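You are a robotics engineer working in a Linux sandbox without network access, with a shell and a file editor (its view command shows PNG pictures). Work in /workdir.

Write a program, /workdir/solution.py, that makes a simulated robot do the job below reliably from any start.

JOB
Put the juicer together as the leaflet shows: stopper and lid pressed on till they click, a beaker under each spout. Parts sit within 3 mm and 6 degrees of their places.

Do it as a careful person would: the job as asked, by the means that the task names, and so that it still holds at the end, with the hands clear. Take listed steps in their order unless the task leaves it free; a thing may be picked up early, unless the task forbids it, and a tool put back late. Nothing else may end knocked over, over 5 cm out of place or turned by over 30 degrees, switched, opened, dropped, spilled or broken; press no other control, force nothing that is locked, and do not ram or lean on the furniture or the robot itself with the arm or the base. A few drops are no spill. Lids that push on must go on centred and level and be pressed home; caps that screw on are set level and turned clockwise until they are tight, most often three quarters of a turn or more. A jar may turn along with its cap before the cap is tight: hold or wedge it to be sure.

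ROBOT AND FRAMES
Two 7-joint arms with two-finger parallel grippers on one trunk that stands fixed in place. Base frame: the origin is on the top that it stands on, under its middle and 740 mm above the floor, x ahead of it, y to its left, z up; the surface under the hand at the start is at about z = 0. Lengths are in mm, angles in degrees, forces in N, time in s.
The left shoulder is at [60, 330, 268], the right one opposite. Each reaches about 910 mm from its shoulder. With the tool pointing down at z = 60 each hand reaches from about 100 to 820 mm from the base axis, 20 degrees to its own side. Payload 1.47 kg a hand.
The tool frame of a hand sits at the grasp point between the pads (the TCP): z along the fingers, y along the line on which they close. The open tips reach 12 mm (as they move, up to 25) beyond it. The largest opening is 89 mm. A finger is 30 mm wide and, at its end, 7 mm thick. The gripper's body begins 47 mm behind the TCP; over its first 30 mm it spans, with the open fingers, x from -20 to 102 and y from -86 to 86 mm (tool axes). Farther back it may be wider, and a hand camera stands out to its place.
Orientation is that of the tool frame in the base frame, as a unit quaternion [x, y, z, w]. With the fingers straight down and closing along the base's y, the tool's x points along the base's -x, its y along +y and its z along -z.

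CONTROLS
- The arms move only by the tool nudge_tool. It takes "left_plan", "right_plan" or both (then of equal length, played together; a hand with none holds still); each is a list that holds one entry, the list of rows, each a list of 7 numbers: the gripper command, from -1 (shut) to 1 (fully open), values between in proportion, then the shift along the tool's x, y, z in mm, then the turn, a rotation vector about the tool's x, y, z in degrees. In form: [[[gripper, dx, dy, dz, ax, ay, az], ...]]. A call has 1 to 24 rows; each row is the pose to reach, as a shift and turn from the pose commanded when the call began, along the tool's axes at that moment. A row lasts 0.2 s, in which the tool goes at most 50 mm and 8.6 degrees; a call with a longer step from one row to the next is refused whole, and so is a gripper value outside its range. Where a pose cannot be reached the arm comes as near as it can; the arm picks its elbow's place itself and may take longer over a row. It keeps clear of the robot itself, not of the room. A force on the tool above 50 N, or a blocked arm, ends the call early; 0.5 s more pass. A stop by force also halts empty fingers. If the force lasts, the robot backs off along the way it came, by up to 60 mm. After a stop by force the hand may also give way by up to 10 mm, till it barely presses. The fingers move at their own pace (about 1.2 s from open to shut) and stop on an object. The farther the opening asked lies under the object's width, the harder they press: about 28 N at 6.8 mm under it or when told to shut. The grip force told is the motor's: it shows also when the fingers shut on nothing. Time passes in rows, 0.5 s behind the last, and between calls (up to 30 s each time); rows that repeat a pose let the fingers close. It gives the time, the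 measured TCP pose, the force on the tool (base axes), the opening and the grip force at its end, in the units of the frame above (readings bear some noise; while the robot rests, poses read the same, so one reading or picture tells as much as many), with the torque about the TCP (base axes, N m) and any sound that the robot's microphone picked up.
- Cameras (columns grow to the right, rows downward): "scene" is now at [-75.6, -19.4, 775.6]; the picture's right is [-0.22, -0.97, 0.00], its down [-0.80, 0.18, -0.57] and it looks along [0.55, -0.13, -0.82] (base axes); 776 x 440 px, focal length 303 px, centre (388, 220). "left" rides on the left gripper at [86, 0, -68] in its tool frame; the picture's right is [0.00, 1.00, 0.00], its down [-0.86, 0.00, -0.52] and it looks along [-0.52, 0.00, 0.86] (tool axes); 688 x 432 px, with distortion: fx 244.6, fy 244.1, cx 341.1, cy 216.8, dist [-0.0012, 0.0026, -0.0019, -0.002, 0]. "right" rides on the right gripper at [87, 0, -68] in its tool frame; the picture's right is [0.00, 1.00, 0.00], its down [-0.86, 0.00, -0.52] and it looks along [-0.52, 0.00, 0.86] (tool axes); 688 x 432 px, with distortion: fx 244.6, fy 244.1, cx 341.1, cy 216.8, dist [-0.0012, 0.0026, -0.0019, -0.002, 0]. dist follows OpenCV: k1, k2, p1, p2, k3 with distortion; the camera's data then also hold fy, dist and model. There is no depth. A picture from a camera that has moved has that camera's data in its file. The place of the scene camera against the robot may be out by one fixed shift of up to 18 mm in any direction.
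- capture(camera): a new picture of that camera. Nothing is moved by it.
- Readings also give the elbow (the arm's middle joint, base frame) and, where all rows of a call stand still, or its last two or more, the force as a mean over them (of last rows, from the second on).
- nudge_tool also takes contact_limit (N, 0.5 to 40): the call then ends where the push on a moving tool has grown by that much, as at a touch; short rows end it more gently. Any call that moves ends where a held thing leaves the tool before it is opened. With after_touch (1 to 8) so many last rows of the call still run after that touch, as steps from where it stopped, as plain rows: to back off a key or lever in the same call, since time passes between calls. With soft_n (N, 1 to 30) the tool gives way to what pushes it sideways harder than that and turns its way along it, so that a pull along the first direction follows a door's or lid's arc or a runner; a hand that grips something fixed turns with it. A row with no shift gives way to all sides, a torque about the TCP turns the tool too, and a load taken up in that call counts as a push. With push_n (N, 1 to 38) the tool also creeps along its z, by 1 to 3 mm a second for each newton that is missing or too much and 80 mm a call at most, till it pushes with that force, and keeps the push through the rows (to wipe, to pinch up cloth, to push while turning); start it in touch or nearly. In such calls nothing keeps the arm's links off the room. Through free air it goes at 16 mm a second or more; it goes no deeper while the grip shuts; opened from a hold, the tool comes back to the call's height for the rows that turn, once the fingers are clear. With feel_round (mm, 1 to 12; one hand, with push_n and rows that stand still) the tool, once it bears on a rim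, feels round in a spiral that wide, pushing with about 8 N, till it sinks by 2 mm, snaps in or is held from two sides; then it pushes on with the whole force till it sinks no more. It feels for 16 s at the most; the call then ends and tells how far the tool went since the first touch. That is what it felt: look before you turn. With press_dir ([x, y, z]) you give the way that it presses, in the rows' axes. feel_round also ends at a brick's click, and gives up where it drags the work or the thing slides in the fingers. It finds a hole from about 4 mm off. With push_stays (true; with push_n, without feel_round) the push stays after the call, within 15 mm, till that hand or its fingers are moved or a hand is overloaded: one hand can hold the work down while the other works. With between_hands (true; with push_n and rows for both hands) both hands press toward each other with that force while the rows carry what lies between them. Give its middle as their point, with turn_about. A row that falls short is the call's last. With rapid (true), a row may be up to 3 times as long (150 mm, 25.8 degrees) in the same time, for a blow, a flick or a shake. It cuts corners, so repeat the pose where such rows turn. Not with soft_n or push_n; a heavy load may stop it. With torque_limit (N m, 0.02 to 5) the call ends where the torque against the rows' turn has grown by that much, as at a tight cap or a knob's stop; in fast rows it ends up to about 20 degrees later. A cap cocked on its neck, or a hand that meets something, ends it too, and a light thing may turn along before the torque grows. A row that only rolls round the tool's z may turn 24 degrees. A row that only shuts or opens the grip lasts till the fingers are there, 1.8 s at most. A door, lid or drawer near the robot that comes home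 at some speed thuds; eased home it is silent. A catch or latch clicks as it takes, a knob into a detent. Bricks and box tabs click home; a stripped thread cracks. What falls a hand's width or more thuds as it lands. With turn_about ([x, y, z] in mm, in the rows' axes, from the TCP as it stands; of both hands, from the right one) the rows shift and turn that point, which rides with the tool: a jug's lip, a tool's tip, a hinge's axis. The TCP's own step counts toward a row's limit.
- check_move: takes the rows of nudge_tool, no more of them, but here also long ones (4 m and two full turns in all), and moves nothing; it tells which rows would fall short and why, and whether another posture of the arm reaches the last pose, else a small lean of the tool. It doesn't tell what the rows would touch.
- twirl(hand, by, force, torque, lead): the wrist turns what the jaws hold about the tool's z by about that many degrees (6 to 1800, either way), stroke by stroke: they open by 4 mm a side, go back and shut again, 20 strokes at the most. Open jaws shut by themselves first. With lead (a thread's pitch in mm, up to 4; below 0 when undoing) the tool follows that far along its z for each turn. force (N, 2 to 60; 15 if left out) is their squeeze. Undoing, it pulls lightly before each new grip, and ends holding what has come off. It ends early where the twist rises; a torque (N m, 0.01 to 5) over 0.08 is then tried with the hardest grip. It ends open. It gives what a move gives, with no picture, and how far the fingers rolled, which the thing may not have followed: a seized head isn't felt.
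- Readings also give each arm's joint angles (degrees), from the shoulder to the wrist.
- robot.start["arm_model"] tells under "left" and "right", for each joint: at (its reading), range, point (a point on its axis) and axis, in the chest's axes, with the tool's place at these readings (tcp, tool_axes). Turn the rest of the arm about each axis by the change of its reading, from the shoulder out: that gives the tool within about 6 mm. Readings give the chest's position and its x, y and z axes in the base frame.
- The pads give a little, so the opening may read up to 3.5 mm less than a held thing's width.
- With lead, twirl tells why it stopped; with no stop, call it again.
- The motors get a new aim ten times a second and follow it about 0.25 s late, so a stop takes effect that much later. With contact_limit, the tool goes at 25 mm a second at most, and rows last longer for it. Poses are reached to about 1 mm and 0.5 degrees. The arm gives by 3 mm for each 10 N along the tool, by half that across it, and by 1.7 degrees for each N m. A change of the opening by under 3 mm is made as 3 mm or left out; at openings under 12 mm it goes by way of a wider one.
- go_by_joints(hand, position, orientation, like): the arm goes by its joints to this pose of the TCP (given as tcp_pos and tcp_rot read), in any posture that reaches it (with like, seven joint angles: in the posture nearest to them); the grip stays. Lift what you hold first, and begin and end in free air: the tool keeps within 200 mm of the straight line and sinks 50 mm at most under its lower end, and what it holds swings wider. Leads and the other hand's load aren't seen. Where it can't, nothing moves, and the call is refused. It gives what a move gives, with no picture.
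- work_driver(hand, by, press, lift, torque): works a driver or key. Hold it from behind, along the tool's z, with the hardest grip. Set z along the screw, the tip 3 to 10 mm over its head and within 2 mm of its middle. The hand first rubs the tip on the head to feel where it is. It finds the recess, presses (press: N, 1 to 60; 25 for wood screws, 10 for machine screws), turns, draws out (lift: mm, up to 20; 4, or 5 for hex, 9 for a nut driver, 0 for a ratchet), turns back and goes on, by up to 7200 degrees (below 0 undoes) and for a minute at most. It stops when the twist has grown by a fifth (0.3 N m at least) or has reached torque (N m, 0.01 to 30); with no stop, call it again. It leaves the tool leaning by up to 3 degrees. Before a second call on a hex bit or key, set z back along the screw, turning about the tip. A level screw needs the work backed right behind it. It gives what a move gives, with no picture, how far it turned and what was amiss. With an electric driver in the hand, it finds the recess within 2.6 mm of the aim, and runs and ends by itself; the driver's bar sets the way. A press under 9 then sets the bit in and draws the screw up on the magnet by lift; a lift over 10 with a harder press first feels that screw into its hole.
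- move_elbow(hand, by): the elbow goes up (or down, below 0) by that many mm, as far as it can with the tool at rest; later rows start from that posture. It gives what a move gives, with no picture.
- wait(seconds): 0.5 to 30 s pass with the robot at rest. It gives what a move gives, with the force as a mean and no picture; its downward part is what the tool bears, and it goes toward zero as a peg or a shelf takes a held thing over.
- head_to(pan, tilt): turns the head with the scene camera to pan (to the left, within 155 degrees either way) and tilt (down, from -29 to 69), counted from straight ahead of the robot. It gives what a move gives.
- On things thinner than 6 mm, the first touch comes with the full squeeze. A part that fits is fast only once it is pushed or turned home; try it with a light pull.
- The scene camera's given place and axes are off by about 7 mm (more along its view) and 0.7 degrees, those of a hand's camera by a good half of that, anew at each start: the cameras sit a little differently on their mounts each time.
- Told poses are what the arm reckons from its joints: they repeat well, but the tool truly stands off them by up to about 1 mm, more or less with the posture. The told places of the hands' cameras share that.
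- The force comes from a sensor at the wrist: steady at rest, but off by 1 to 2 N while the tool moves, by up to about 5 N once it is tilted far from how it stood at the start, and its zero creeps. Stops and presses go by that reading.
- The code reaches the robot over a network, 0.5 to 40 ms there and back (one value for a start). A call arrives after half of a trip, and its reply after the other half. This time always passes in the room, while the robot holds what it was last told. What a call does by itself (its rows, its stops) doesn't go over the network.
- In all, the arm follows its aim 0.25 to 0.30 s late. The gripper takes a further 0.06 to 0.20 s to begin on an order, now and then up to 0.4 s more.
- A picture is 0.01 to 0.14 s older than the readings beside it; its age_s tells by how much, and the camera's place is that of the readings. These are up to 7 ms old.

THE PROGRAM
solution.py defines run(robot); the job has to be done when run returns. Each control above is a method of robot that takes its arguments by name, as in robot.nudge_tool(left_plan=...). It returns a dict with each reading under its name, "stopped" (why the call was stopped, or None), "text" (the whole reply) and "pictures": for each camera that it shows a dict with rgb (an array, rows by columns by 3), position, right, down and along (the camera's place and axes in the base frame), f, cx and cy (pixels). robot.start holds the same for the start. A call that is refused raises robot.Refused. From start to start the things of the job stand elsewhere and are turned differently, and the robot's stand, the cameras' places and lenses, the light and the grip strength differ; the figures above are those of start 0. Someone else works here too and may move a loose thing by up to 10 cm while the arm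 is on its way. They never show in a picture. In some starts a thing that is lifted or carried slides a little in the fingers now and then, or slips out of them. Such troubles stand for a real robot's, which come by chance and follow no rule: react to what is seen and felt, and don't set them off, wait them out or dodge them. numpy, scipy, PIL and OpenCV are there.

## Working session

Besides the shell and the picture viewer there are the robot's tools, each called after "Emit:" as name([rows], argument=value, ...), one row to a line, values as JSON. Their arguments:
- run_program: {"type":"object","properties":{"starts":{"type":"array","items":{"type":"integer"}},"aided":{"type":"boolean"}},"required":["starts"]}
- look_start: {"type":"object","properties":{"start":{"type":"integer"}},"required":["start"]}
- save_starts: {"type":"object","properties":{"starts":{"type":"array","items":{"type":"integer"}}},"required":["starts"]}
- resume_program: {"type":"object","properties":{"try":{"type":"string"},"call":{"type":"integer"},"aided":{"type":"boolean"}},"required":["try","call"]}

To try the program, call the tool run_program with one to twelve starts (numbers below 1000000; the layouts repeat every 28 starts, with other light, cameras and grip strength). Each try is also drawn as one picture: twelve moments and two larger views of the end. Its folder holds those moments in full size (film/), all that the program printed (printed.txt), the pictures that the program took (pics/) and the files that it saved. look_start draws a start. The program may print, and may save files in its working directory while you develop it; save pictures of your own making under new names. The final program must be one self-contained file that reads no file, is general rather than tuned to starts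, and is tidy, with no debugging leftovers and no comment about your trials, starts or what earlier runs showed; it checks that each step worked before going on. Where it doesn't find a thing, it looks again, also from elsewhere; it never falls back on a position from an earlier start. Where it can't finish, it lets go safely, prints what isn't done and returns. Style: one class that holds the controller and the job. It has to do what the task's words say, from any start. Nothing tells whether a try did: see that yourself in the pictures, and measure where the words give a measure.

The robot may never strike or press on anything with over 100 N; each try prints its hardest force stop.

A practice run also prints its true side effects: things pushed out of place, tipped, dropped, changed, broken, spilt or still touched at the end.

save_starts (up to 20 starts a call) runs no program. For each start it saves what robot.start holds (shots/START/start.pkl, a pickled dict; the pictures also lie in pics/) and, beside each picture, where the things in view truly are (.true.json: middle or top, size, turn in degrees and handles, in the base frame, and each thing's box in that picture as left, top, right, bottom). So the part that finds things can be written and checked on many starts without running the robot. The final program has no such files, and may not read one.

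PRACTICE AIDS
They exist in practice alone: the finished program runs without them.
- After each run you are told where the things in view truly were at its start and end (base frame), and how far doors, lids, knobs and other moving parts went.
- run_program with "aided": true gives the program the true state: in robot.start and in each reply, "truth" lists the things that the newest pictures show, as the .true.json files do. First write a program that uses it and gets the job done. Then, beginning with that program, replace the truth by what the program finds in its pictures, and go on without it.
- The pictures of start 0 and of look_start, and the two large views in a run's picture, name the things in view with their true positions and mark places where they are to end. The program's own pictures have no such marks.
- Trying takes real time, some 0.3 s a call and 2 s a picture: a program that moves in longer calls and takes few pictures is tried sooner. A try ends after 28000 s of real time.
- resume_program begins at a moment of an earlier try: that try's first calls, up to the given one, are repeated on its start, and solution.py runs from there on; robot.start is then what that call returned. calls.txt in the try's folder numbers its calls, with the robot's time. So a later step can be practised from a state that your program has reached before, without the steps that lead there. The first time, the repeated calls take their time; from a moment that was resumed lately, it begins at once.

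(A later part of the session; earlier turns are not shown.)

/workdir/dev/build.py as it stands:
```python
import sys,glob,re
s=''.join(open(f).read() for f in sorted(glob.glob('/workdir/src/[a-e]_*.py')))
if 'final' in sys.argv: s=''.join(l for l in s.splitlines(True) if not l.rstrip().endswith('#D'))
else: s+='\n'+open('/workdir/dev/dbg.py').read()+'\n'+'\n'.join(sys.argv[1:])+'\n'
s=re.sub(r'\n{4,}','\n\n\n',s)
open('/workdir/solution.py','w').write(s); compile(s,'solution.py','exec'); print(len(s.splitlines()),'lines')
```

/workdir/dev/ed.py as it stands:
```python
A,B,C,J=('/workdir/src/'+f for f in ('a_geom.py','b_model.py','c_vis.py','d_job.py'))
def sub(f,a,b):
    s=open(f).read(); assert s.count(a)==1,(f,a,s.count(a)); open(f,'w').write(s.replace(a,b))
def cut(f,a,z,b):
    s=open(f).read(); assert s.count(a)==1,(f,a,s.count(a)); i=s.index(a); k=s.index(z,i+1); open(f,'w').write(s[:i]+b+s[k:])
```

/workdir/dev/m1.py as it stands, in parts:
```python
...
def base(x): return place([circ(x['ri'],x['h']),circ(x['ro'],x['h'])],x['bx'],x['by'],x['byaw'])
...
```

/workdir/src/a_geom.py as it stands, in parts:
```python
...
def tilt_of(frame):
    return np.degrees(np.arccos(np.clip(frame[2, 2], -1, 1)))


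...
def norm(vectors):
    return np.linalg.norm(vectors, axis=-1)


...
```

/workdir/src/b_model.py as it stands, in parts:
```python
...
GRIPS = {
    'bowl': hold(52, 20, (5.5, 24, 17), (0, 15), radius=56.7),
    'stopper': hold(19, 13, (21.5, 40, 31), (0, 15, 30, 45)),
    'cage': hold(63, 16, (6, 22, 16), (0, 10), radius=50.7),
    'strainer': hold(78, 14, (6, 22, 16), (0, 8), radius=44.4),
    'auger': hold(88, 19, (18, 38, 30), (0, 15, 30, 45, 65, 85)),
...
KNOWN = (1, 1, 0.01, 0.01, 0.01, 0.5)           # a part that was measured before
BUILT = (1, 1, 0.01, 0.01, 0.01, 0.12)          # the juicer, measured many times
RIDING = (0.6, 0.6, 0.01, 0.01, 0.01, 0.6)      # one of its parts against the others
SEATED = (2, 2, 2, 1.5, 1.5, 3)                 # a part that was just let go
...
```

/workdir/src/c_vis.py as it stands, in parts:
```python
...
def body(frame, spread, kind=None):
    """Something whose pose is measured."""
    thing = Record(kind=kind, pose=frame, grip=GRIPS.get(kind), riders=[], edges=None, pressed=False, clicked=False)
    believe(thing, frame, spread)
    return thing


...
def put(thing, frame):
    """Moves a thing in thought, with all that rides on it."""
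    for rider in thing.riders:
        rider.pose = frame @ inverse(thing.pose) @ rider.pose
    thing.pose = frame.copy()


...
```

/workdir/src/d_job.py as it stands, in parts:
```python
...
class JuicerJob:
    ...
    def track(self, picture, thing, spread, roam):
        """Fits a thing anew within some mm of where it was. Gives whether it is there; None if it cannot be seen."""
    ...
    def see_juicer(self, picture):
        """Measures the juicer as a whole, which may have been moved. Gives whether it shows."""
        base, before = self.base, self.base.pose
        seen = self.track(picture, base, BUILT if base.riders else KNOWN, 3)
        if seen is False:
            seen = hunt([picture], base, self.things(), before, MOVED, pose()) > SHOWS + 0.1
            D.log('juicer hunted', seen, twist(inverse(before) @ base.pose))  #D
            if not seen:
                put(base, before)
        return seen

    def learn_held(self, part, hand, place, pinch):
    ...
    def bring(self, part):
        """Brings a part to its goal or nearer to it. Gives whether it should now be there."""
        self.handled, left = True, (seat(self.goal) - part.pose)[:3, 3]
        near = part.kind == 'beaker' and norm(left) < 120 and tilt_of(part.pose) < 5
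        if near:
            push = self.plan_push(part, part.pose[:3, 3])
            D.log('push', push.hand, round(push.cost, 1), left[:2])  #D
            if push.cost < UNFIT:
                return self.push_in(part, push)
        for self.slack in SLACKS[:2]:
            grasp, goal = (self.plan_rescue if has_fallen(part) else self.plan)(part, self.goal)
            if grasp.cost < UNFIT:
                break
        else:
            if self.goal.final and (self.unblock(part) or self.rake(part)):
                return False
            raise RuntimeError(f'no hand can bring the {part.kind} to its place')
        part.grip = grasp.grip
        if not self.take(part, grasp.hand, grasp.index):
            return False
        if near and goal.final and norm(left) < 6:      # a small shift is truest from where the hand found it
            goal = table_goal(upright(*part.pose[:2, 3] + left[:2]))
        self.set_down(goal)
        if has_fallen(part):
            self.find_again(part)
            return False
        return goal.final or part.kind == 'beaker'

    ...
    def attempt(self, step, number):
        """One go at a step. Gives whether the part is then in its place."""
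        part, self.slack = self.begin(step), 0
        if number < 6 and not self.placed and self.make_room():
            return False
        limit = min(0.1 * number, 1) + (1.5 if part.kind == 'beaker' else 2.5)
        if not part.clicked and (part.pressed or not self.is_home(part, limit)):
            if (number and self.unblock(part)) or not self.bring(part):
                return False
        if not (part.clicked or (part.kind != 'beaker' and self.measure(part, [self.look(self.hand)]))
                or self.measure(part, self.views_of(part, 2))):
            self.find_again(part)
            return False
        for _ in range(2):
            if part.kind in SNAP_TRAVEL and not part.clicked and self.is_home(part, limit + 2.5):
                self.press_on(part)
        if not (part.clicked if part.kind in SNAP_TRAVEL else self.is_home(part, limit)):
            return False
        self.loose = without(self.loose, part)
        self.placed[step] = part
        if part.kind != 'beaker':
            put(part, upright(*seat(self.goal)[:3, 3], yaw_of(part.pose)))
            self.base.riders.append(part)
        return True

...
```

```bash
cd /workdir && cat dev/truth.py | head -40; cat > dev/chk.py <<'E'
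import sys,numpy as np
# lines: start bx by byaw | lidx lidy lidz lidyaw | px py pz | sx sy sz | beakers...
def R(a):
    a=np.radians(a); return np.array([[np.cos(a),-np.sin(a)],[np.sin(a),np.cos(a)]])
for line in sys.stdin:
    if not line.strip(): continue
    p=[list(map(float,x.split())) for x in line.split('|')]
    s,bx,by,yaw=p[0]; ax=np.array([bx,by])-R(yaw)@[0,5.4]
    loc=lambda q:R(-yaw)@(np.array(q[:2])-ax)
    out=f'{s:.0f} lid {np.linalg.norm(loc(p[1])-[0,5.5]):.1f} z{p[1][2]:.0f} dyaw {(p[1][3]-yaw+180)%360-180:.0f}'
    out+=f' pusher {np.linalg.norm(loc(p[2])-[0,-27]):.1f} z{p[2][2]:.0f}'
    if p[3]: out+=f' stopper {np.linalg.norm(loc(p[3])-[87,0]):.1f} z{p[3][2]:.0f}'
    for b in p[4:]:
        l=loc(b); out+=f' beaker {np.linalg.norm(l-[np.sign(l[0])*112.7,0]):.1f}'
    print(out)
E
python3 dev/chk.py <<'E'
293 395 -135 89|394 -135 233 90|426 -135 269|400 -48 161|400 -22|397 -248
294 289 -292 167|289 -292 232 166|297 -261 268|206 -266 161|180 -262
295 217 -111 131|217 -111 232 131|241 -90 268|165 -41 161|147 -22|294 -194
317 205 -160 -64|206 -161 232 -64|178 -175 268|240 -241 161|152 -63|251 -265
318 233 80 -152|233 81 232 -152|218 108 268|153 45 161|330 136|131 32
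319 261 49 102|261 49 232 102|293 56 268|248 136 161|242 160|290 -60
320 363 0 -90|363 0 232 -89|332 -2 268|359 -87 161|357 112|359 -114
321 395 -135 89|394 -135 232 90|425 -135 268|400 -48 161|402 -23|398 -248
322 289 -292 167|289 -292 232 166|297 -261 268|206 -266 161|181 -262
323 217 -111 131|217 -111 232 130|241 -91 268|165 -41 161|148 -22|292 -194
324 420 -160 87|420 -160 232 86|452 -162 268|431 -73 161|431 -48|418 -273
325 297 -311 -71|298 -311 233 -71|267 -322 269||255 -207
E
```

```text
import json,pickle,glob,numpy as np
def things(s):
    out=[]
    for c in ['scene','right','left']:
        for t in json.load(open(f'/workdir/shots/{s}/pics/000_{c}.true.json'))['things']:
            if not any(o['name']==t['name'] and np.allclose(o['centre'],t['centre'],atol=2) for o in out): out.append(t)
    return out
def start(s): return pickle.load(open(f'/workdir/shots/{s}/start.pkl','rb'))
293 lid 0.9 z233 dyaw 1 pusher 1.5 z269 stopper 1.9 z161 beaker 2.4 beaker 1.4
294 lid 0.1 z232 dyaw -1 pusher 0.9 z268 stopper 1.3 z161 beaker 0.7
295 lid 0.1 z232 dyaw 0 pusher 0.5 z268 stopper 1.3 z161 beaker 0.4 beaker 1.8
317 lid 1.4 z232 dyaw 0 pusher 2.3 z268 stopper 1.8 z161 beaker 2.3 beaker 2.0
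318 lid 1.1 z232 dyaw 0 pusher 0.6 z268 stopper 1.3 z161 beaker 1.7 beaker 0.1
319 lid 0.1 z232 dyaw 0 pusher 0.4 z268 stopper 0.8 z161 beaker 0.9 beaker 0.3
320 lid 0.1 z232 dyaw 1 pusher 2.4 z268 stopper 1.4 z161 beaker 0.9 beaker 1.9
321 lid 0.9 z232 dyaw 1 pusher 2.5 z268 stopper 1.9 z161 beaker 0.7 beaker 0.5
322 lid 0.1 z232 dyaw -1 pusher 0.9 z268 stopper 1.3 z161 beaker 0.9
323 lid 0.1 z232 dyaw -1 pusher 1.3 z268 stopper 1.3 z161 beaker 1.0 beaker 3.4
324 lid 0.1 z232 dyaw -1 pusher 0.5 z268 stopper 1.1 z161 beaker 0.4 beaker 1.5
325 lid 0.9 z233 dyaw 0 pusher 0.8 z269 beaker 0.8
```

```bash
cd /workdir && for s in 323 295 293 321 317; do echo == $s; grep -E "sits beaker|   base|done|survey wall|^\[[0-9]+\]      base" runs/037_start$s/dbg.txt | cut -c1-200 | grep -v "== done"; done
```

```text
== 323
[29] survey wall [745, 995] {'right': array([ 0.4, -0.1,  0.3, -0. , -0.1,  0.4]), 'left': array([-0.6,  4.1,  1.6,  0.1,  0.2,  0. ])}
[29]      base 0.82@[ 220.1 -107.6   99. ]t0 130.9 next []
[62]    base [ 220.7 -107.6] 130.62
[104]    base [ 220.8 -108.3] 130.65
[142]    base [ 220.8 -108.1] 130.66
[170]    base [ 221.6 -107.6] 130.49
[204]    base [ 221. -107.] 130.32
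[248]    base [ 220.7 -108.1] 130.24
[277]    base [ 222.2 -107.7] 130.22
[315] sits beaker 2 [ 14.5 -43.6  -0. ] tilt 0.0 turn 34.8
[335] sits beaker 2 [  4.1 -12.1  -0. ] tilt 0.0 turn -0.0
[356] sits beaker 2 [0.  0.1 0. ] tilt 0.0 turn -0.0
[356]    base [ 221.1 -108. ] 130.21
[394] sits beaker 2 [-1.2  1.5  0. ] tilt 0.0 turn -0.0
[413] sits beaker 2 [-0.6  0.9  0. ] tilt 0.0 turn 0.0
[432] sits beaker 2 [0.8 0.5 0. ] tilt 0.0 turn 0.0
[432]    base [ 221.2 -107.8] 130.2
[440] sits beaker 2 [-0.1  0.2  0. ] tilt 0.0 turn -0.0
[440]    base [ 221.5 -108. ] 130.22
== 295
[29] survey wall [745, 995] {'right': array([-0.3,  5.2, -1.7, -0.5, -0.6,  0.4]), 'left': array([ 2.5,  3.9, -7.3, -0.2, -0.5, -0.4])}
[29]      base 0.82@[ 219.4 -108.8   99. ]t0 130.7 next []
[64]    base [ 220.5 -109. ] 130.78
[99]    base [ 220.9 -109.5] 130.77
[200]    base [ 220.  -108.8] 130.82
[228]    base [ 219.5 -109.1] 130.83
[292]    base [ 219.8 -109.4] 130.87
[339]    base [ 220.1 -108.6] 130.88
[370]    base [ 219.9 -108.7] 130.87
[407] sits beaker 2 [ 26.3 -36.7   0. ] tilt 0.0 turn 19.2
[426] sits beaker 2 [ 7.  -8.9  0. ] tilt 0.0 turn 0.1
[446] sits beaker 2 [0.3 0.1 0. ] tilt 0.0 turn 0.1
[446]    base [ 220.8 -109.1] 130.62
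[482] sits beaker 2 [-0.4  0.7  0. ] tilt 0.0 turn 0.1
[482]    base [ 219.6 -108.5] 130.58
[490] sits beaker 2 [0.3 0.3 0. ] tilt 0.0 turn 0.1
[490]    base [ 220.5 -109. ] 130.51
== 293
[30] survey wall [695, 995] {'right': array([-0.6,  3.4, -3.7,  0. ,  0.2,  0.1]), 'left': array([-4.8,  1.3,  0.4,  0.1,  0.1, -0.2])}
[30]      base 0.81@[ 400.  -134.5   99. ]t0 89.0 next []
[63]    base [ 400.1 -134.2] 89.23
[129]    base [ 399.4 -136.1] 89.14
[158]    base [ 399.  -133.9] 89.03
[187]    base [ 398.8 -133.8] 89.01
[216]    base [ 398.6 -134.8] 88.99
[263]    base [ 399.9 -134.1] 89.05
[298]    base [ 398.4 -133.5] 89.13
[336] sits beaker 2 [ 3.6 -0.1 -0. ] tilt 0.0 turn 164.9
[357] sits beaker 2 [1.  0.4 0. ] tilt 0.0 turn -0.1
[365] sits beaker 2 [0.8 0.2 0. ] tilt 0.0 turn -0.1
[365]    base [ 397.6 -134.6] 89.31
[403] sits beaker 2 [-0.6 -0.7 -0. ] tilt 0.0 turn -15.0
[403]    base [ 398.  -133.5] 89.28
[411] sits beaker 2 [0.7 0.1 0. ] tilt 0.0 turn -0.0
[411]    base [ 398.3 -134.2] 89.32
== 321
[29] survey wall [695, 995] {'right': array([-1.3, -0.7, -1.4,  0. ,  0.2, -0.3]), 'left': array([ 0.7,  1.5,  4.8, -0.4, -0.1,  0.2])}
[29]      base 0.82@[ 399.5 -136.    99. ]t0 88.9 next []
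[69]    base [ 400.  -136.1] 89.27
[110]    base [ 400.4 -136.8] 89.15
[139]    base [ 401.  -136.2] 89.3
[168]    base [ 400.7 -135.9] 89.24
[197]    base [ 401.1 -136.3] 89.12
[243]    base [ 399.8 -135.9] 89.16
[278]    base [ 394.6 -135.4] 89.17
[316] sits beaker 2 [-2.2  1.7  0. ] tilt 0.0 turn 165.0
[337] sits beaker 2 [-1.6  1.2  0. ] tilt 0.0 turn -0.1
[358] sits beaker 2 [-0.3 -0.9  0. ] tilt 0.0 turn 0.0
[358]    base [ 399.4 -135.5] 89.22
[402] sits beaker 2 [-0.7 -0.   0. ] tilt 0.0 turn -15.0
[402]    base [ 400.2 -134.9] 89.22
[412] sits beaker 2 [-0.5 -0.8  0. ] tilt 0.0 turn -0.1
[412]    base [ 398.9 -136. ] 89.29
== 317
[29] survey wall [745, 995] {'right': array([-4.8, -1.6, -0.3,  0.2,  0.4, -0.1]), 'left': array([ 1.2, -2. , -5.9,  0.1, -0.1,  0.2])}
[29]      base 0.76@[ 200.1 -163.1   99. ]t0 -64.3 next [0.07]
[60]    base [ 200.9 -162.2] -64.41
[95]    base [ 200.7 -162.2] -64.38
[125]    base [ 200.9 -162.3] -64.15
[155]    base [ 200.3 -162.5] -64.19
[213]    base [ 200.6 -163.1] -64.11
[256]    base [ 200.8 -163. ] -64.09
[288]    base [ 201.  -163.1] -64.0
[327] sits beaker 2 [ 0.4 -0.1  0. ] tilt 0.0 turn -165.0
[327]    base [ 201.2 -163.7] -63.99
[408] sits beaker 1 [-109.5  375.2   -0. ] tilt 0.0 turn 154.0
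[452] sits beaker 2 [ 0.9 -1.5  0. ] tilt 0.0 turn 0.0
[460] sits beaker 2 [ 0.9 -1.6  0. ] tilt 0.0 turn 0.1
[468] sits beaker 2 [ 0.9 -1.5  0. ] tilt 0.0 turn 0.1
[468]    base [ 201.  -161.4] -64.1
[486] sits beaker 2 [ 0.8 -0.1  0. ] tilt 0.0 turn -0.1
[486]    base [ 200.9 -162.6] -64.04
```

```bash
cd /workdir && awk '/== done pusher/{f=1} f' runs/037_start323/dbg.txt | cut -c1-200
```

```text
[277] == done pusher clock 419.4 real 817 cpu 62
[277]    base [ 222.2 -107.7] 130.22
[277] plan beaker taking [0. 2.] setting [ 14.9 107.8]
[277]   push starts [(12, 3), (12, 7), (12, 7), (13, 1), (13, 0), (13, 0), (14, 2), (14, 0)]
[277]   -> right 0.5 lean -15 False
[281] track beaker r [281] fit 0.85 w 580 [-1.1  0.2  0.  -0.  -0.   0. ]
[284] track beaker r [284] fit 0.72 w 598 [-0.   0.5  0.  -0.  -0.   0. ]
[289] held beaker gap 55.7 first 0.67 [ 0.2  0.3  0.5 -0.3  0.   0. ]
[293] held beaker gap 55.7 steady 0.85 [-0.5 -0.2  0.   0.   0.1  0. ]
[293] carry beaker 0.0 turn 165 [ 0.  0. 44.] [ 0.  0. 44.]
[295] feeling [153.5  54.5 205. ] 9.7
[296] feeling [163.5  37.2 195. ] 9.7
[297] feeling [172.3  19.2 184.8] 9.7
[299] held beaker gap 55.7 steady 0.86 [-0.5  0.2 -0.1  0.1  0.1  0. ]
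[304] set beaker short [ 0.2 -0.2  0.5] [0.0, -0.8, 0.6]
[315] track base+ r [312] fit 0.68 w 1949 [ 0.1  1.2 -0.   0.  -0.  -0. ]
[315] track beaker r [312] fit 0.82 w 424 [-0.3  0.3  0.   0.   0.   0. ]
[315] track base+ r [315] fit 0.68 w 1348 [ 0.4 -0.5 -0.   0.   0.  -0. ]
[315] track beaker r [315] fit 0.73 w 424 [-0.5 -0.6  0.  -0.   0.   0. ]
[315] sits beaker 2 [ 14.5 -43.6  -0. ] tilt 0.0 turn 34.8
[315] push right 3.0 [-24.  -39.2]
[319] track base+ r [319] fit 0.65 w 913 [-1.2  0.3  0.  -0.  -0.   0. ]
[320] track beaker r [320] fit 0.82 w 374 [-0.6  0.9 -0.  -0.   0.  -0. ]
[326] route right 40.9 [(7, 44), (55, 60), (42, 42)]
[331] route right 33.9 [(8, 20), (41, 47), (11, 16)]
[335] track base+ r [331] fit 0.63 w 2152 [-0.   0.3  0.   0.   0.   0. ]
[335] track beaker r [331] fit 0.67 w 420 [ 0.2 -0.8  0.  -0.   0.   0. ]
[335] track base+ r [335] fit 0.68 w 1975 [-0.1  0.1 -0.   0.   0.  -0. ]
[335] track beaker r [335] fit 0.83 w 424 [ 0.1  0.9  0.  -0.   0.   0. ]
[335] sits beaker 2 [  4.1 -12.1  -0. ] tilt 0.0 turn -0.0
[340] track base+ r [340] fit 0.61 w 984 [-1.5 -0.1  0.  -0.  -0.  -0. ]
[341] track beaker r [341] fit 0.77 w 381 [-0.7  0.1 -0.  -0.   0.  -0. ]
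[347] route right 44.4 [(7, 44), (56, 60), (42, 42)]
[352] route right 27.7 [(8, 22), (48, 60), (30, 30)]
[356] track base+ r [352] fit 0.60 w 2058 [-0.1 -0.2  0.   0.   0.   0. ]
[356] track beaker r [352] fit 0.69 w 420 [ 0.  -0.5  0.  -0.   0.   0. ]
[356] track base+ r [356] fit 0.65 w 1791 [ 0.2  0.2 -0.   0.   0.  -0. ]
[356] track beaker r [356] fit 0.61 w 424 [ 0.   1.2 -0.  -0.   0.   0. ]
[356] sits beaker 2 [0.  0.1 0. ] tilt 0.0 turn -0.0
[356] == done beaker clock 549.9 real 1018 cpu 80
[356]    base [ 221.1 -108. ] 130.21
[356] plan beaker taking [  0.  311.3] setting [  4.  110.9]
[356]   -> right 5.0 lean -30 True
[362] track beaker r [362] fit 0.92 w 606 [ 0.8  1.3  0.  -0.  -0.   0. ]
[365] track beaker r [365] fit 0.73 w 591 [0.7 0.5 0.  0.  0.  0. ]
[370] held beaker gap 55.0 first 0.71 [ 0.2  0.2  0.2  0.1  0.  -0. ]
[374] held beaker gap 55.0 steady 0.86 [-0.2 -0.2  0.1 -0.1 -0.1  0. ]
[374] carry beaker 3.0 turn 0 [ 35.5 -42.    6. ] [ 0.  0. 44.]
[378] held beaker gap 55.0 steady 0.85 [-0.  -0.1 -0.5  0.   0.2 -0. ]
[378] track base+ r [378] fit 0.51 w 511 [ 0.4  2.1 -0.  -0.  -0.   0. ]
[383] set beaker short [-0.  -0.1  0.5] [-0.2, -0.6, 0.9]
[394] track base+ r [391] fit 0.60 w 1868 [-0.5 -1.4 -0.  -0.  -0.   0.1]
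[394] track beaker r [391] fit 0.83 w 429 [-1.4 -0.1  0.  -0.   0.   0. ]
[394] track base+ r [394] fit 0.77 w 2083 [ 0.2 -0.9 -0.   0.  -0.  -0. ]
[394] track beaker r [394] fit 0.66 w 269 [-0.3 -0.6  0.   0.   0.   0. ]
[394] sits beaker 2 [-1.2  1.5  0. ] tilt 0.0 turn -0.0
[394] push right 0.8 [0.4 1.8]
[398] track base+ r [398] fit 0.52 w 763 [-0.5  1.6  0.   0.   0.   0. ]
[399] track beaker r [399] fit 0.50 w 391 [ 6.1 -0.5  0.  -0.  -0.   0. ]
[413] track base+ r [410] fit 0.56 w 1416 [ 0.5  0.8 -0.  -0.  -0.   0. ]
[413] track beaker r [410] fit 0.82 w 411 [ 0.7  1.1 -0.  -0.   0.   0. ]
[413] track base+ r [413] fit 0.69 w 1784 [ 0.3  0.2 -0.   0.  -0.  -0. ]
[413] track beaker r [413] fit 0.71 w 379 [-0.2  0.1  0.  -0.   0.   0. ]
[413] sits beaker 2 [-0.6  0.9  0. ] tilt 0.0 turn 0.0
[418] track base+ r [418] fit 0.52 w 772 [-0.3  1.   0.   0.   0.  -0. ]
[419] track beaker r [419] fit 0.59 w 383 [-0.5  0.5  0.   0.   0.   0. ]
[432] track base+ r [429] fit 0.58 w 1860 [-0.8 -0.1 -0.  -0.  -0.   0. ]
[432] track beaker r [429] fit 0.83 w 410 [ 0.2  0.3  0.  -0.   0.   0. ]
[432] track base+ r [432] fit 0.77 w 2080 [-0.1 -0.9 -0.   0.  -0.  -0. ]
[432] track beaker r [432] fit 0.64 w 274 [-0.4 -0.9  0.   0.   0.   0. ]
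[432] sits beaker 2 [0.8 0.5 0. ] tilt 0.0 turn 0.0
[432] == done beaker clock 657.5 real 1172 cpu 91
[432]    base [ 221.2 -107.8] 130.2
[436] route right 27.6 [(8, 22), (48, 60), (30, 30)]
[440] track base+ r [436] fit 0.60 w 2068 [0.1 0.  0.  0.  0.  0. ]
[440] track beaker r [436] fit 0.67 w 420 [ 0.1 -0.1  0.  -0.   0.   0. ]
[440] track base+ r [440] fit 0.66 w 1789 [-0.5 -0.1 -0.   0.   0.  -0. ]
[440] track beaker r [440] fit 0.60 w 423 [-0.4  0.7 -0.  -0.   0.   0. ]
[440] sits beaker 2 [-0.1  0.2  0. ] tilt 0.0 turn -0.0
[440] == done beaker clock 670.2 real 1188 cpu 93
[440]    base [ 221.5 -108. ] 130.22
```

```bash
cd /workdir && sed -n '200,300p' runs/037_start317/dbg.txt | grep -v feeling | cut -c1-200; sed -n 785,840p src/d_job.py
```

```text
[393] held beaker gap 56.4 steady 0.91 [ 0.6 -0.2 -0.5 -0.2 -0.  -0. ]
[398] set beaker short [0.2 0.4 0.6] [1.2, 1.4, -0.8]
[408] track base+ r [406] fit 0.37 w 70 [ 0.  -0.2  0.  -0.  -0.   0. ]
[408] track base+ r [408] fit 0.74 w 132 [ 0.  -0.3  0.  -0.   0.  -0. ]
[408] track beaker r [408] fit 0.83 w 420 [ 0.3 -0.6  0.   0.  -0.   0. ]
[408] sits beaker 1 [-109.5  375.2   -0. ] tilt 0.0 turn 154.0
[408] plan beaker taking [0.2 2. ] setting [23.5 13.2]
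[408]   push starts [(15, 4), (15, 3), (15, 5), (15, 2), (16, 0), (16, 1), (16, 2), (16, 2)]
[408]   -> left 17.3 lean -30 True
[417] track beaker l [417] fit 0.83 w 604 [-0.2  0.8  0.  -0.  -0.   0. ]
[420] track beaker l [420] fit 0.74 w 584 [ 0.7  0.5  0.   0.  -0.   0. ]
[425] held beaker gap 55.6 first 0.53 [-0.1  0.6  0.2  0.4 -0.   0. ]
[429] held beaker gap 55.6 steady 0.92 [-0.2 -0.1  0.2  0.  -0.   0. ]
[429] carry beaker 13.7 turn 0 [-24.1  49.4   6. ] [-0. -0. 44.]
[432] held beaker gap 54.8 steady 0.38 [ 0.3  0.  -0.8  0.3  0.4 -0. ]
[432] held beaker gap 54.8 SLID 0.89 [-1.   0.1  2.9 -0.4 -1.9 -1.5]
[432] track base+ l [432] fit 0.65 w 514 [ 0.4  2.8 -0.  -0.  -0.   0. ]
[434] held beaker gap 54.8 steady 0.85 [-0.2 -0.3  0.2  0.3 -0.2 -0. ]
[434] track base+ l [434] fit 0.66 w 462 [ 0.6 -0.9 -0.   0.  -0.   0. ]
[439] set beaker short [-0.  -0.3  0.5] [-0.5, 0.9, 0.7]
[452] track base+ l [448] fit 0.63 w 1910 [-1.4 -0.8 -0.   0.  -0.  -0. ]
[452] track beaker l [448] fit 0.73 w 375 [-0.7 -2.6  0.  -0.  -0.   0. ]
[452] track base+ l [452] fit 0.70 w 1759 [-1.7 -0.1 -0.   0.  -0.  -0. ]
[452] track beaker l [452] fit 0.74 w 364 [-1.2  0.6  0.   0.  -0.   0. ]
[452] sits beaker 2 [ 0.9 -1.5  0. ] tilt 0.0 turn 0.0
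[460] track base+ l [456] fit 0.63 w 1933 [ 2.1 -0.2  0.   0.  -0.  -0.1]
[460] track beaker l [456] fit 0.71 w 367 [ 1.8 -0.5  0.  -0.  -0.   0. ]
[460] track base+ l [460] fit 0.71 w 1759 [-1.9  0.4 -0.   0.  -0.   0. ]
[460] track beaker l [460] fit 0.78 w 363 [-1.3  1.   0.   0.  -0.   0. ]
[460] sits beaker 2 [ 0.9 -1.6  0. ] tilt 0.0 turn 0.1
[468] track base+ l [464] fit 0.65 w 1902 [ 1.8 -1.   0.  -0.   0.  -0. ]
[468] track beaker l [464] fit 0.73 w 367 [ 1.7 -1.2  0.  -0.  -0.   0. ]
[468] track base+ l [468] fit 0.68 w 1755 [-2.3  1.1 -0.   0.  -0.  -0. ]
[468] track beaker l [468] fit 0.77 w 363 [-1.8  1.7 -0.   0.  -0.   0. ]
[468] sits beaker 2 [ 0.9 -1.5  0. ] tilt 0.0 turn 0.1
[468] == done beaker clock 731.0 real 1293 cpu 117
[468]    base [ 201.  -161.4] -64.1
[486] track base+ l [476] fit 0.64 w 2111 [ 1.1 -1.  -0.  -0.   0.   0.1]
[486] track beaker l [476] fit 0.58 w 416 [ 2.3 -1.1 -0.  -0.   0.   0. ]
[486] track base+ r [486] fit 0.68 w 1728 [-0.1  0.4 -0.   0.   0.   0. ]
[486] track beaker r [486] fit 0.68 w 334 [-1.   0.5  0.  -0.   0.   0. ]
[486] sits beaker 2 [ 0.8 -0.1  0. ] tilt 0.0 turn -0.1
[486] == done beaker clock 772.0 real 1335 cpu 120
[486]    base [ 200.9 -162.6] -64.04
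        return parting(goal) @ upright(yaw=turn) @ upright(*-swing) @ inverse(self.held.place)

    def carry_over(self, goal):
        """Brings the held part over a goal. Gives its turn there, the way in and the way out."""
        hand, part = self.held.hand, self.held.part
        turns = np.arange(0, 360, period(part))
        places, pinches = (np.tile(frame, (len(turns), 1, 1)) for frame in (self.held.place, self.held.pinch))
        for self.slack in SLACKS:
            cost, ways_in, ways_back = self.rate_ways(hand, part, parting(goal) @ upright(yaw=turns), places,
                                                      pinches, goal.rise, part.grip.leave)
            best = cost.argmin()
            D.log('carry', part.kind, round(cost.min(), 1), 'turn', turns[best], ways_in[best, 3], ways_back[best, 3])  #D
            if cost[best] < UNFIT:
                self.travel(hand, pose(ways_in[best, 5]) @ self.holding_at(goal, turns[best]), 0)
                return turns[best], ways_in[best], ways_back[best]
        raise RuntimeError(f'the {part.kind} cannot be set down there as it sits in the fingers')

    def line_up(self, goal):
        """Looks at the held part and its goal, and moves till the one hovers right over the other."""
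        hand, chosen = self.held.hand, None
        for _ in range(8):
            picture = self.look(hand)
            self.check_hold()
            self.see_held(picture)
            if chosen:
                if goal.final and self.see_juicer(picture) and goal.support is not self.base:
                    self.track(picture, goal.support, RIDING, 1)
                target = pose(chosen[1][5]) @ self.holding_at(goal, chosen[0])
                change = twist(inverse(self.aim[hand]) @ target)
                if norm(change[:3]) < 15 and norm(change[3:]) < 8:
                    if self.glide(hand, target) and norm(change[:3]) < 4 and norm(change[3:]) < 2.5:
                        return chosen
                    continue
            chosen = self.carry_over(goal)
        raise RuntimeError(f'the {self.held.part.kind} does not come to rest over its place')

    def lower(self, goal, home, way):
        """Lowers the held part along a way till it rests, and presses a stopper in. Gives whether it is home."""
        hand, part = self.held.hand, self.held.part
        proud = SNAP_TRAVEL.get(part.kind, 0) * goal.final
        way = way - seat(goal)[:3, 1] * DODGE * (part.kind == 'lid' and goal.final)
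        if (self.feel_along(hand, pose([*way, (0, 0, proud + 6)]) @ home)
                and self.feel_along(hand, [home], 1.5, 4) and not goal.drop):
            self.feel_along(hand, [raised(home, -6)], 1.5, 4)
        self.check_hold()
        short = self.tool(hand)[:3, 3] - home[:3, 3]
        D.log('set', part.kind, 'short', short, self.reading[hand + '_contact_force'])  #D
        if norm(short[:2]) > 4 or not -4.5 < short[2] < proud + 5.5:
            return part.clicked
        if part.kind == 'stopper' and goal.final:
            self.press(hand, part, 30)
            return part.clicked or -5 < self.tool(hand)[2, 3] - home[2, 3] < 5
        return True

    def set_down(self, goal):
        """Brings the held part to a goal, feels it go home, and lets go. If it catches, it is tried a little aside."""
```

```bash
cd /workdir && cat > dev/t95.py <<'E'
import glob,re,numpy as np,collections
G=collections.defaultdict(list)
for f in sorted(glob.glob('/workdir/runs/0*/dbg.txt')):
    run,s=re.search(r'(\d+)_start(\d+)',f).groups()
    if int(run)<25: continue
    t=open(f).read()
    if 'juicer hunted' in t or 'pushed' in t: continue
    m=re.search(r'\]      base \S+@\[[^\]]*\]t0 (\S+)',t)
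    ys=[float(x) for x in re.findall(r'\]    base \[[^\]]*\] (\S+)',t)]
    if m and len(ys)>=9: G[int(s)%28].append((run,s,[float(m.group(1))]+ys[:9]))
res=[];dr=[]
for L,v in sorted(G.items()):
    a=np.array([x[2] for x in v]); a=(a-a[0,0]+180)%360-180+a[0,0]
    print(L,len(v),'survey',a[:,0].round(1),'bowl',a[:,1].round(1),'end',a[:,-1].round(1))
    if len(v)>1: res.append((a-a.mean(0))*np.sqrt(len(v)/(len(v)-1)))
    dr.append(a-a[:,:1])
res=np.vstack(res); dr=np.vstack(dr)
print('sd',res.std(0).round(2)); print('drift',dr.mean(0).round(2),dr.std(0).round(2))
print('mix',[(w,round((w*res[:,0]+(1-w)*res[:,-1]).std(),2)) for w in (0,.25,.5,.75,1)], 'mean of all', res.mean(1).std())
E
python3 dev/t95.py
```

```text
0 3 survey [72.9 73.3 73.1] bowl [73.3 71.3 73.9] end [73.1 71.1 73.9]
1 2 survey [71.7 71.6] bowl [71.8 71.5] end [71.6 71.8]
2 5 survey [-15.8 -15.9 -15.8 -15.8 -15.9] bowl [-14.2 -14.  -14.8 -13.9 -13.9] end [-14.5 -14.3 -14.9 -14.  -14.5]
3 2 survey [33.8 33.9] bowl [34.  34.1] end [34.4 33.8]
4 2 survey [-178.4 -178.2] bowl [-178.5 -178.3] end [-178.4 -178.3]
5 2 survey [129.7 129.8] bowl [129.6 129.7] end [129.3 129.6]
6 2 survey [41.9 42. ] bowl [42. 42.] end [41.4 42.6]
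7 1 survey [125.9] bowl [125.6] end [125.5]
8 4 survey [-29.1 -29.  -29.  -29. ] bowl [-27.1 -27.4 -27.4 -27.6] end [-27.1 -27.2 -27.7 -27.4]
9 3 survey [-64.5 -64.5 -64.3] bowl [-64.4 -64.5 -64.4] end [-64.3 -64.4 -64.1]
10 3 survey [-152.  -152.  -151.8] bowl [-152.3 -152.2 -152.1] end [-151.8 -151.9 -152.2]
11 3 survey [102.7 102.5 102.4] bowl [102.4 102.5 102.2] end [102.8 102.5 102.4]
12 3 survey [-89.9 -90.  -90.1] bowl [-90.  -89.9 -90.2] end [-90.2 -90.  -89.8]
13 3 survey [88.9 89.  88.9] bowl [89.1 89.2 89.3] end [88.7 89.3 89.2]
14 3 survey [167.5 167.2 167.2] bowl [167.4 167.  167.3] end [167.3 166.7 166.8]
15 3 survey [131.  130.7 130.9] bowl [130.5 130.8 130.6] end [130.8 130.6 130.2]
16 3 survey [86.7 86.7 86.6] bowl [86.7 86.8 86.7] end [86.6 86.4 86.7]
17 3 survey [-70.5 -70.8 -70.7] bowl [-70.4 -70.5 -70.6] end [-70.5 -70.1 -70.2]
18 2 survey [-1. -1.] bowl [-1.  -0.9] end [-1.4 -1. ]
19 1 survey [-24.3] bowl [-24.2] end [-24.5]
20 2 survey [-79.2 -79.2] bowl [-79.3 -79.3] end [-78.9 -78.8]
21 1 survey [77.4] bowl [77.4] end [77.5]
22 2 survey [-93.3 -93.3] bowl [-93.4 -93.5] end [-93.3 -93.4]
23 3 survey [157.9 157.9 158. ] bowl [156.5 158.2 157.9] end [156.5 158.3 157.6]
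24 1 survey [11.9] bowl [12.1] end [11.4]
25 1 survey [-82.5] bowl [-82.6] end [-82.7]
26 1 survey [-111.6] bowl [-111.6] end [-111.3]
27 1 survey [-179.3] bowl [-181.3] end [-181.5]
sd [0.11 0.4  0.41 0.4  0.4  0.42 0.44 0.45 0.45 0.47]
drift [0.   0.15 0.13 0.14 0.14 0.14 0.14 0.14 0.16 0.12] [0.   0.75 0.77 0.72 0.72 0.74 0.74 0.74 0.75 0.77]
mix [(0, np.float64(0.47)), (0.25, np.float64(0.35)), (0.5, np.float64(0.23)), (0.75, np.float64(0.13)), (1, np.float64(0.11))] mean of all 0.37037470541843676
```

```bash
cd /workdir && PYTHONPATH=dev python3 - <<'E'
from ed import *
sub(B,"""BUILT = (1, 1, 0.01, 0.01, 0.01, 0.12)          # the juicer, measured many times
""","""SURVEYED = (1, 1, 0.01, 0.01, 0.01, 0.01)       # the juicer, whose turn was measured from all round
REFOUND = (1, 1, 0.01, 0.01, 0.01, 0.15)        # the same once it has been moved
""")
sub(J,"""        seen = self.track(picture, base, BUILT if base.riders else KNOWN, 3)
""","""        seen = self.track(picture, base, REFOUND if base.moved else SURVEYED, 3)
""")
sub(J,"""            if not seen:
                put(base, before)
        return seen
""","""            if seen:
                base.moved = True
            else:
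                put(base, before)
        return seen
""")
sub(C,"""    thing = Record(kind=kind, pose=frame, grip=GRIPS.get(kind), riders=[], edges=None, pressed=False, clicked=False)
""","""    thing = Record(kind=kind, pose=frame, grip=GRIPS.get(kind), riders=[], edges=None,
                   moved=False, pressed=False, clicked=False, corrections=0)
""")
sub(J,"""        limit = min(0.1 * number, 1) + (1.5 if part.kind == 'beaker' else 2.5)
""","""        limit = 1.3 + min(0.3 * part.corrections, 1.2) if part.kind == 'beaker' else 2.5 + min(0.1 * number, 1)
""")
sub(J,"""        near = part.kind == 'beaker' and norm(left) < 120 and tilt_of(part.pose) < 5
""","""        near = part.kind == 'beaker' and norm(left) < 120 and tilt_of(part.pose) < 5
        part.corrections += norm(left) < 6
""")
E
grep -n "BUILT\|KNOWN" src/*.py; grep -c "juicer hunted" runs/0[23]*/dbg.txt | grep -v ":0"; grep -h "juicer hunted" runs/0[23]*/dbg.txt
```

```text
src/b_model.py:189:KNOWN = (1, 1, 0.01, 0.01, 0.01, 0.5)           # a part that was measured before
src/c_vis.py:499:        leaflets.append(body(frame @ LEANING, KNOWN, 'leaflet'))
src/d_job.py:47:    return Record(support=body(frame, KNOWN), offset=(0, 0, 0), rise=PICK_RISE, drop=drop, final=False)
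src/d_job.py:52:    built = {'base': body(base, KNOWN, 'base')}
src/d_job.py:54:        built[kind] = body(built[support].pose @ pose(offset), KNOWN, kind)
src/d_job.py:93:        self.fixtures = [body(upright(), KNOWN, 'post')]
src/d_job.py:94:        self.fixtures += [body(arm.foot, KNOWN, 'column') for arm in self.arms.values()]
runs/020_start140/dbg.txt:1
runs/020_start148/dbg.txt:1
runs/020_start149/dbg.txt:1
runs/023_start168/dbg.txt:1
runs/023_start175/dbg.txt:1
runs/027_start231/dbg.txt:1
runs/028_start252/dbg.txt:1
runs/034_start295/dbg.txt:2
[34] juicer hunted False [-19.7  18.9  -0.   -0.   -0.    3.5]
[36] juicer hunted True [ 64.8 -54.4   0.    0.    0.   -3.4]
[690] juicer hunted True [-4.5  5.9  0.  -0.  -0.  -6.8]
[33] juicer hunted False [ 33.7 -30.2  -0.    0.    0.   -2.3]
[38] juicer hunted False [ 1.  -1.2  0.  -0.   0.  -0. ]
[475] juicer hunted False [46.7  4.2 -0.   0.  -0.   9.5]
[49] juicer hunted False [ 4.2  4.9 -0.  -0.   0.   0.2]
[58] juicer hunted False [114.3 -46.5  -0.   -0.   -0.  -12.1]
[60] juicer hunted False [ 0.4 -0.1  0.  -0.  -0.   0.7]
```

```bash
cd /workdir && python3 dev/build.py "MAXFAIL=12"
```

```text
2296 lines
```

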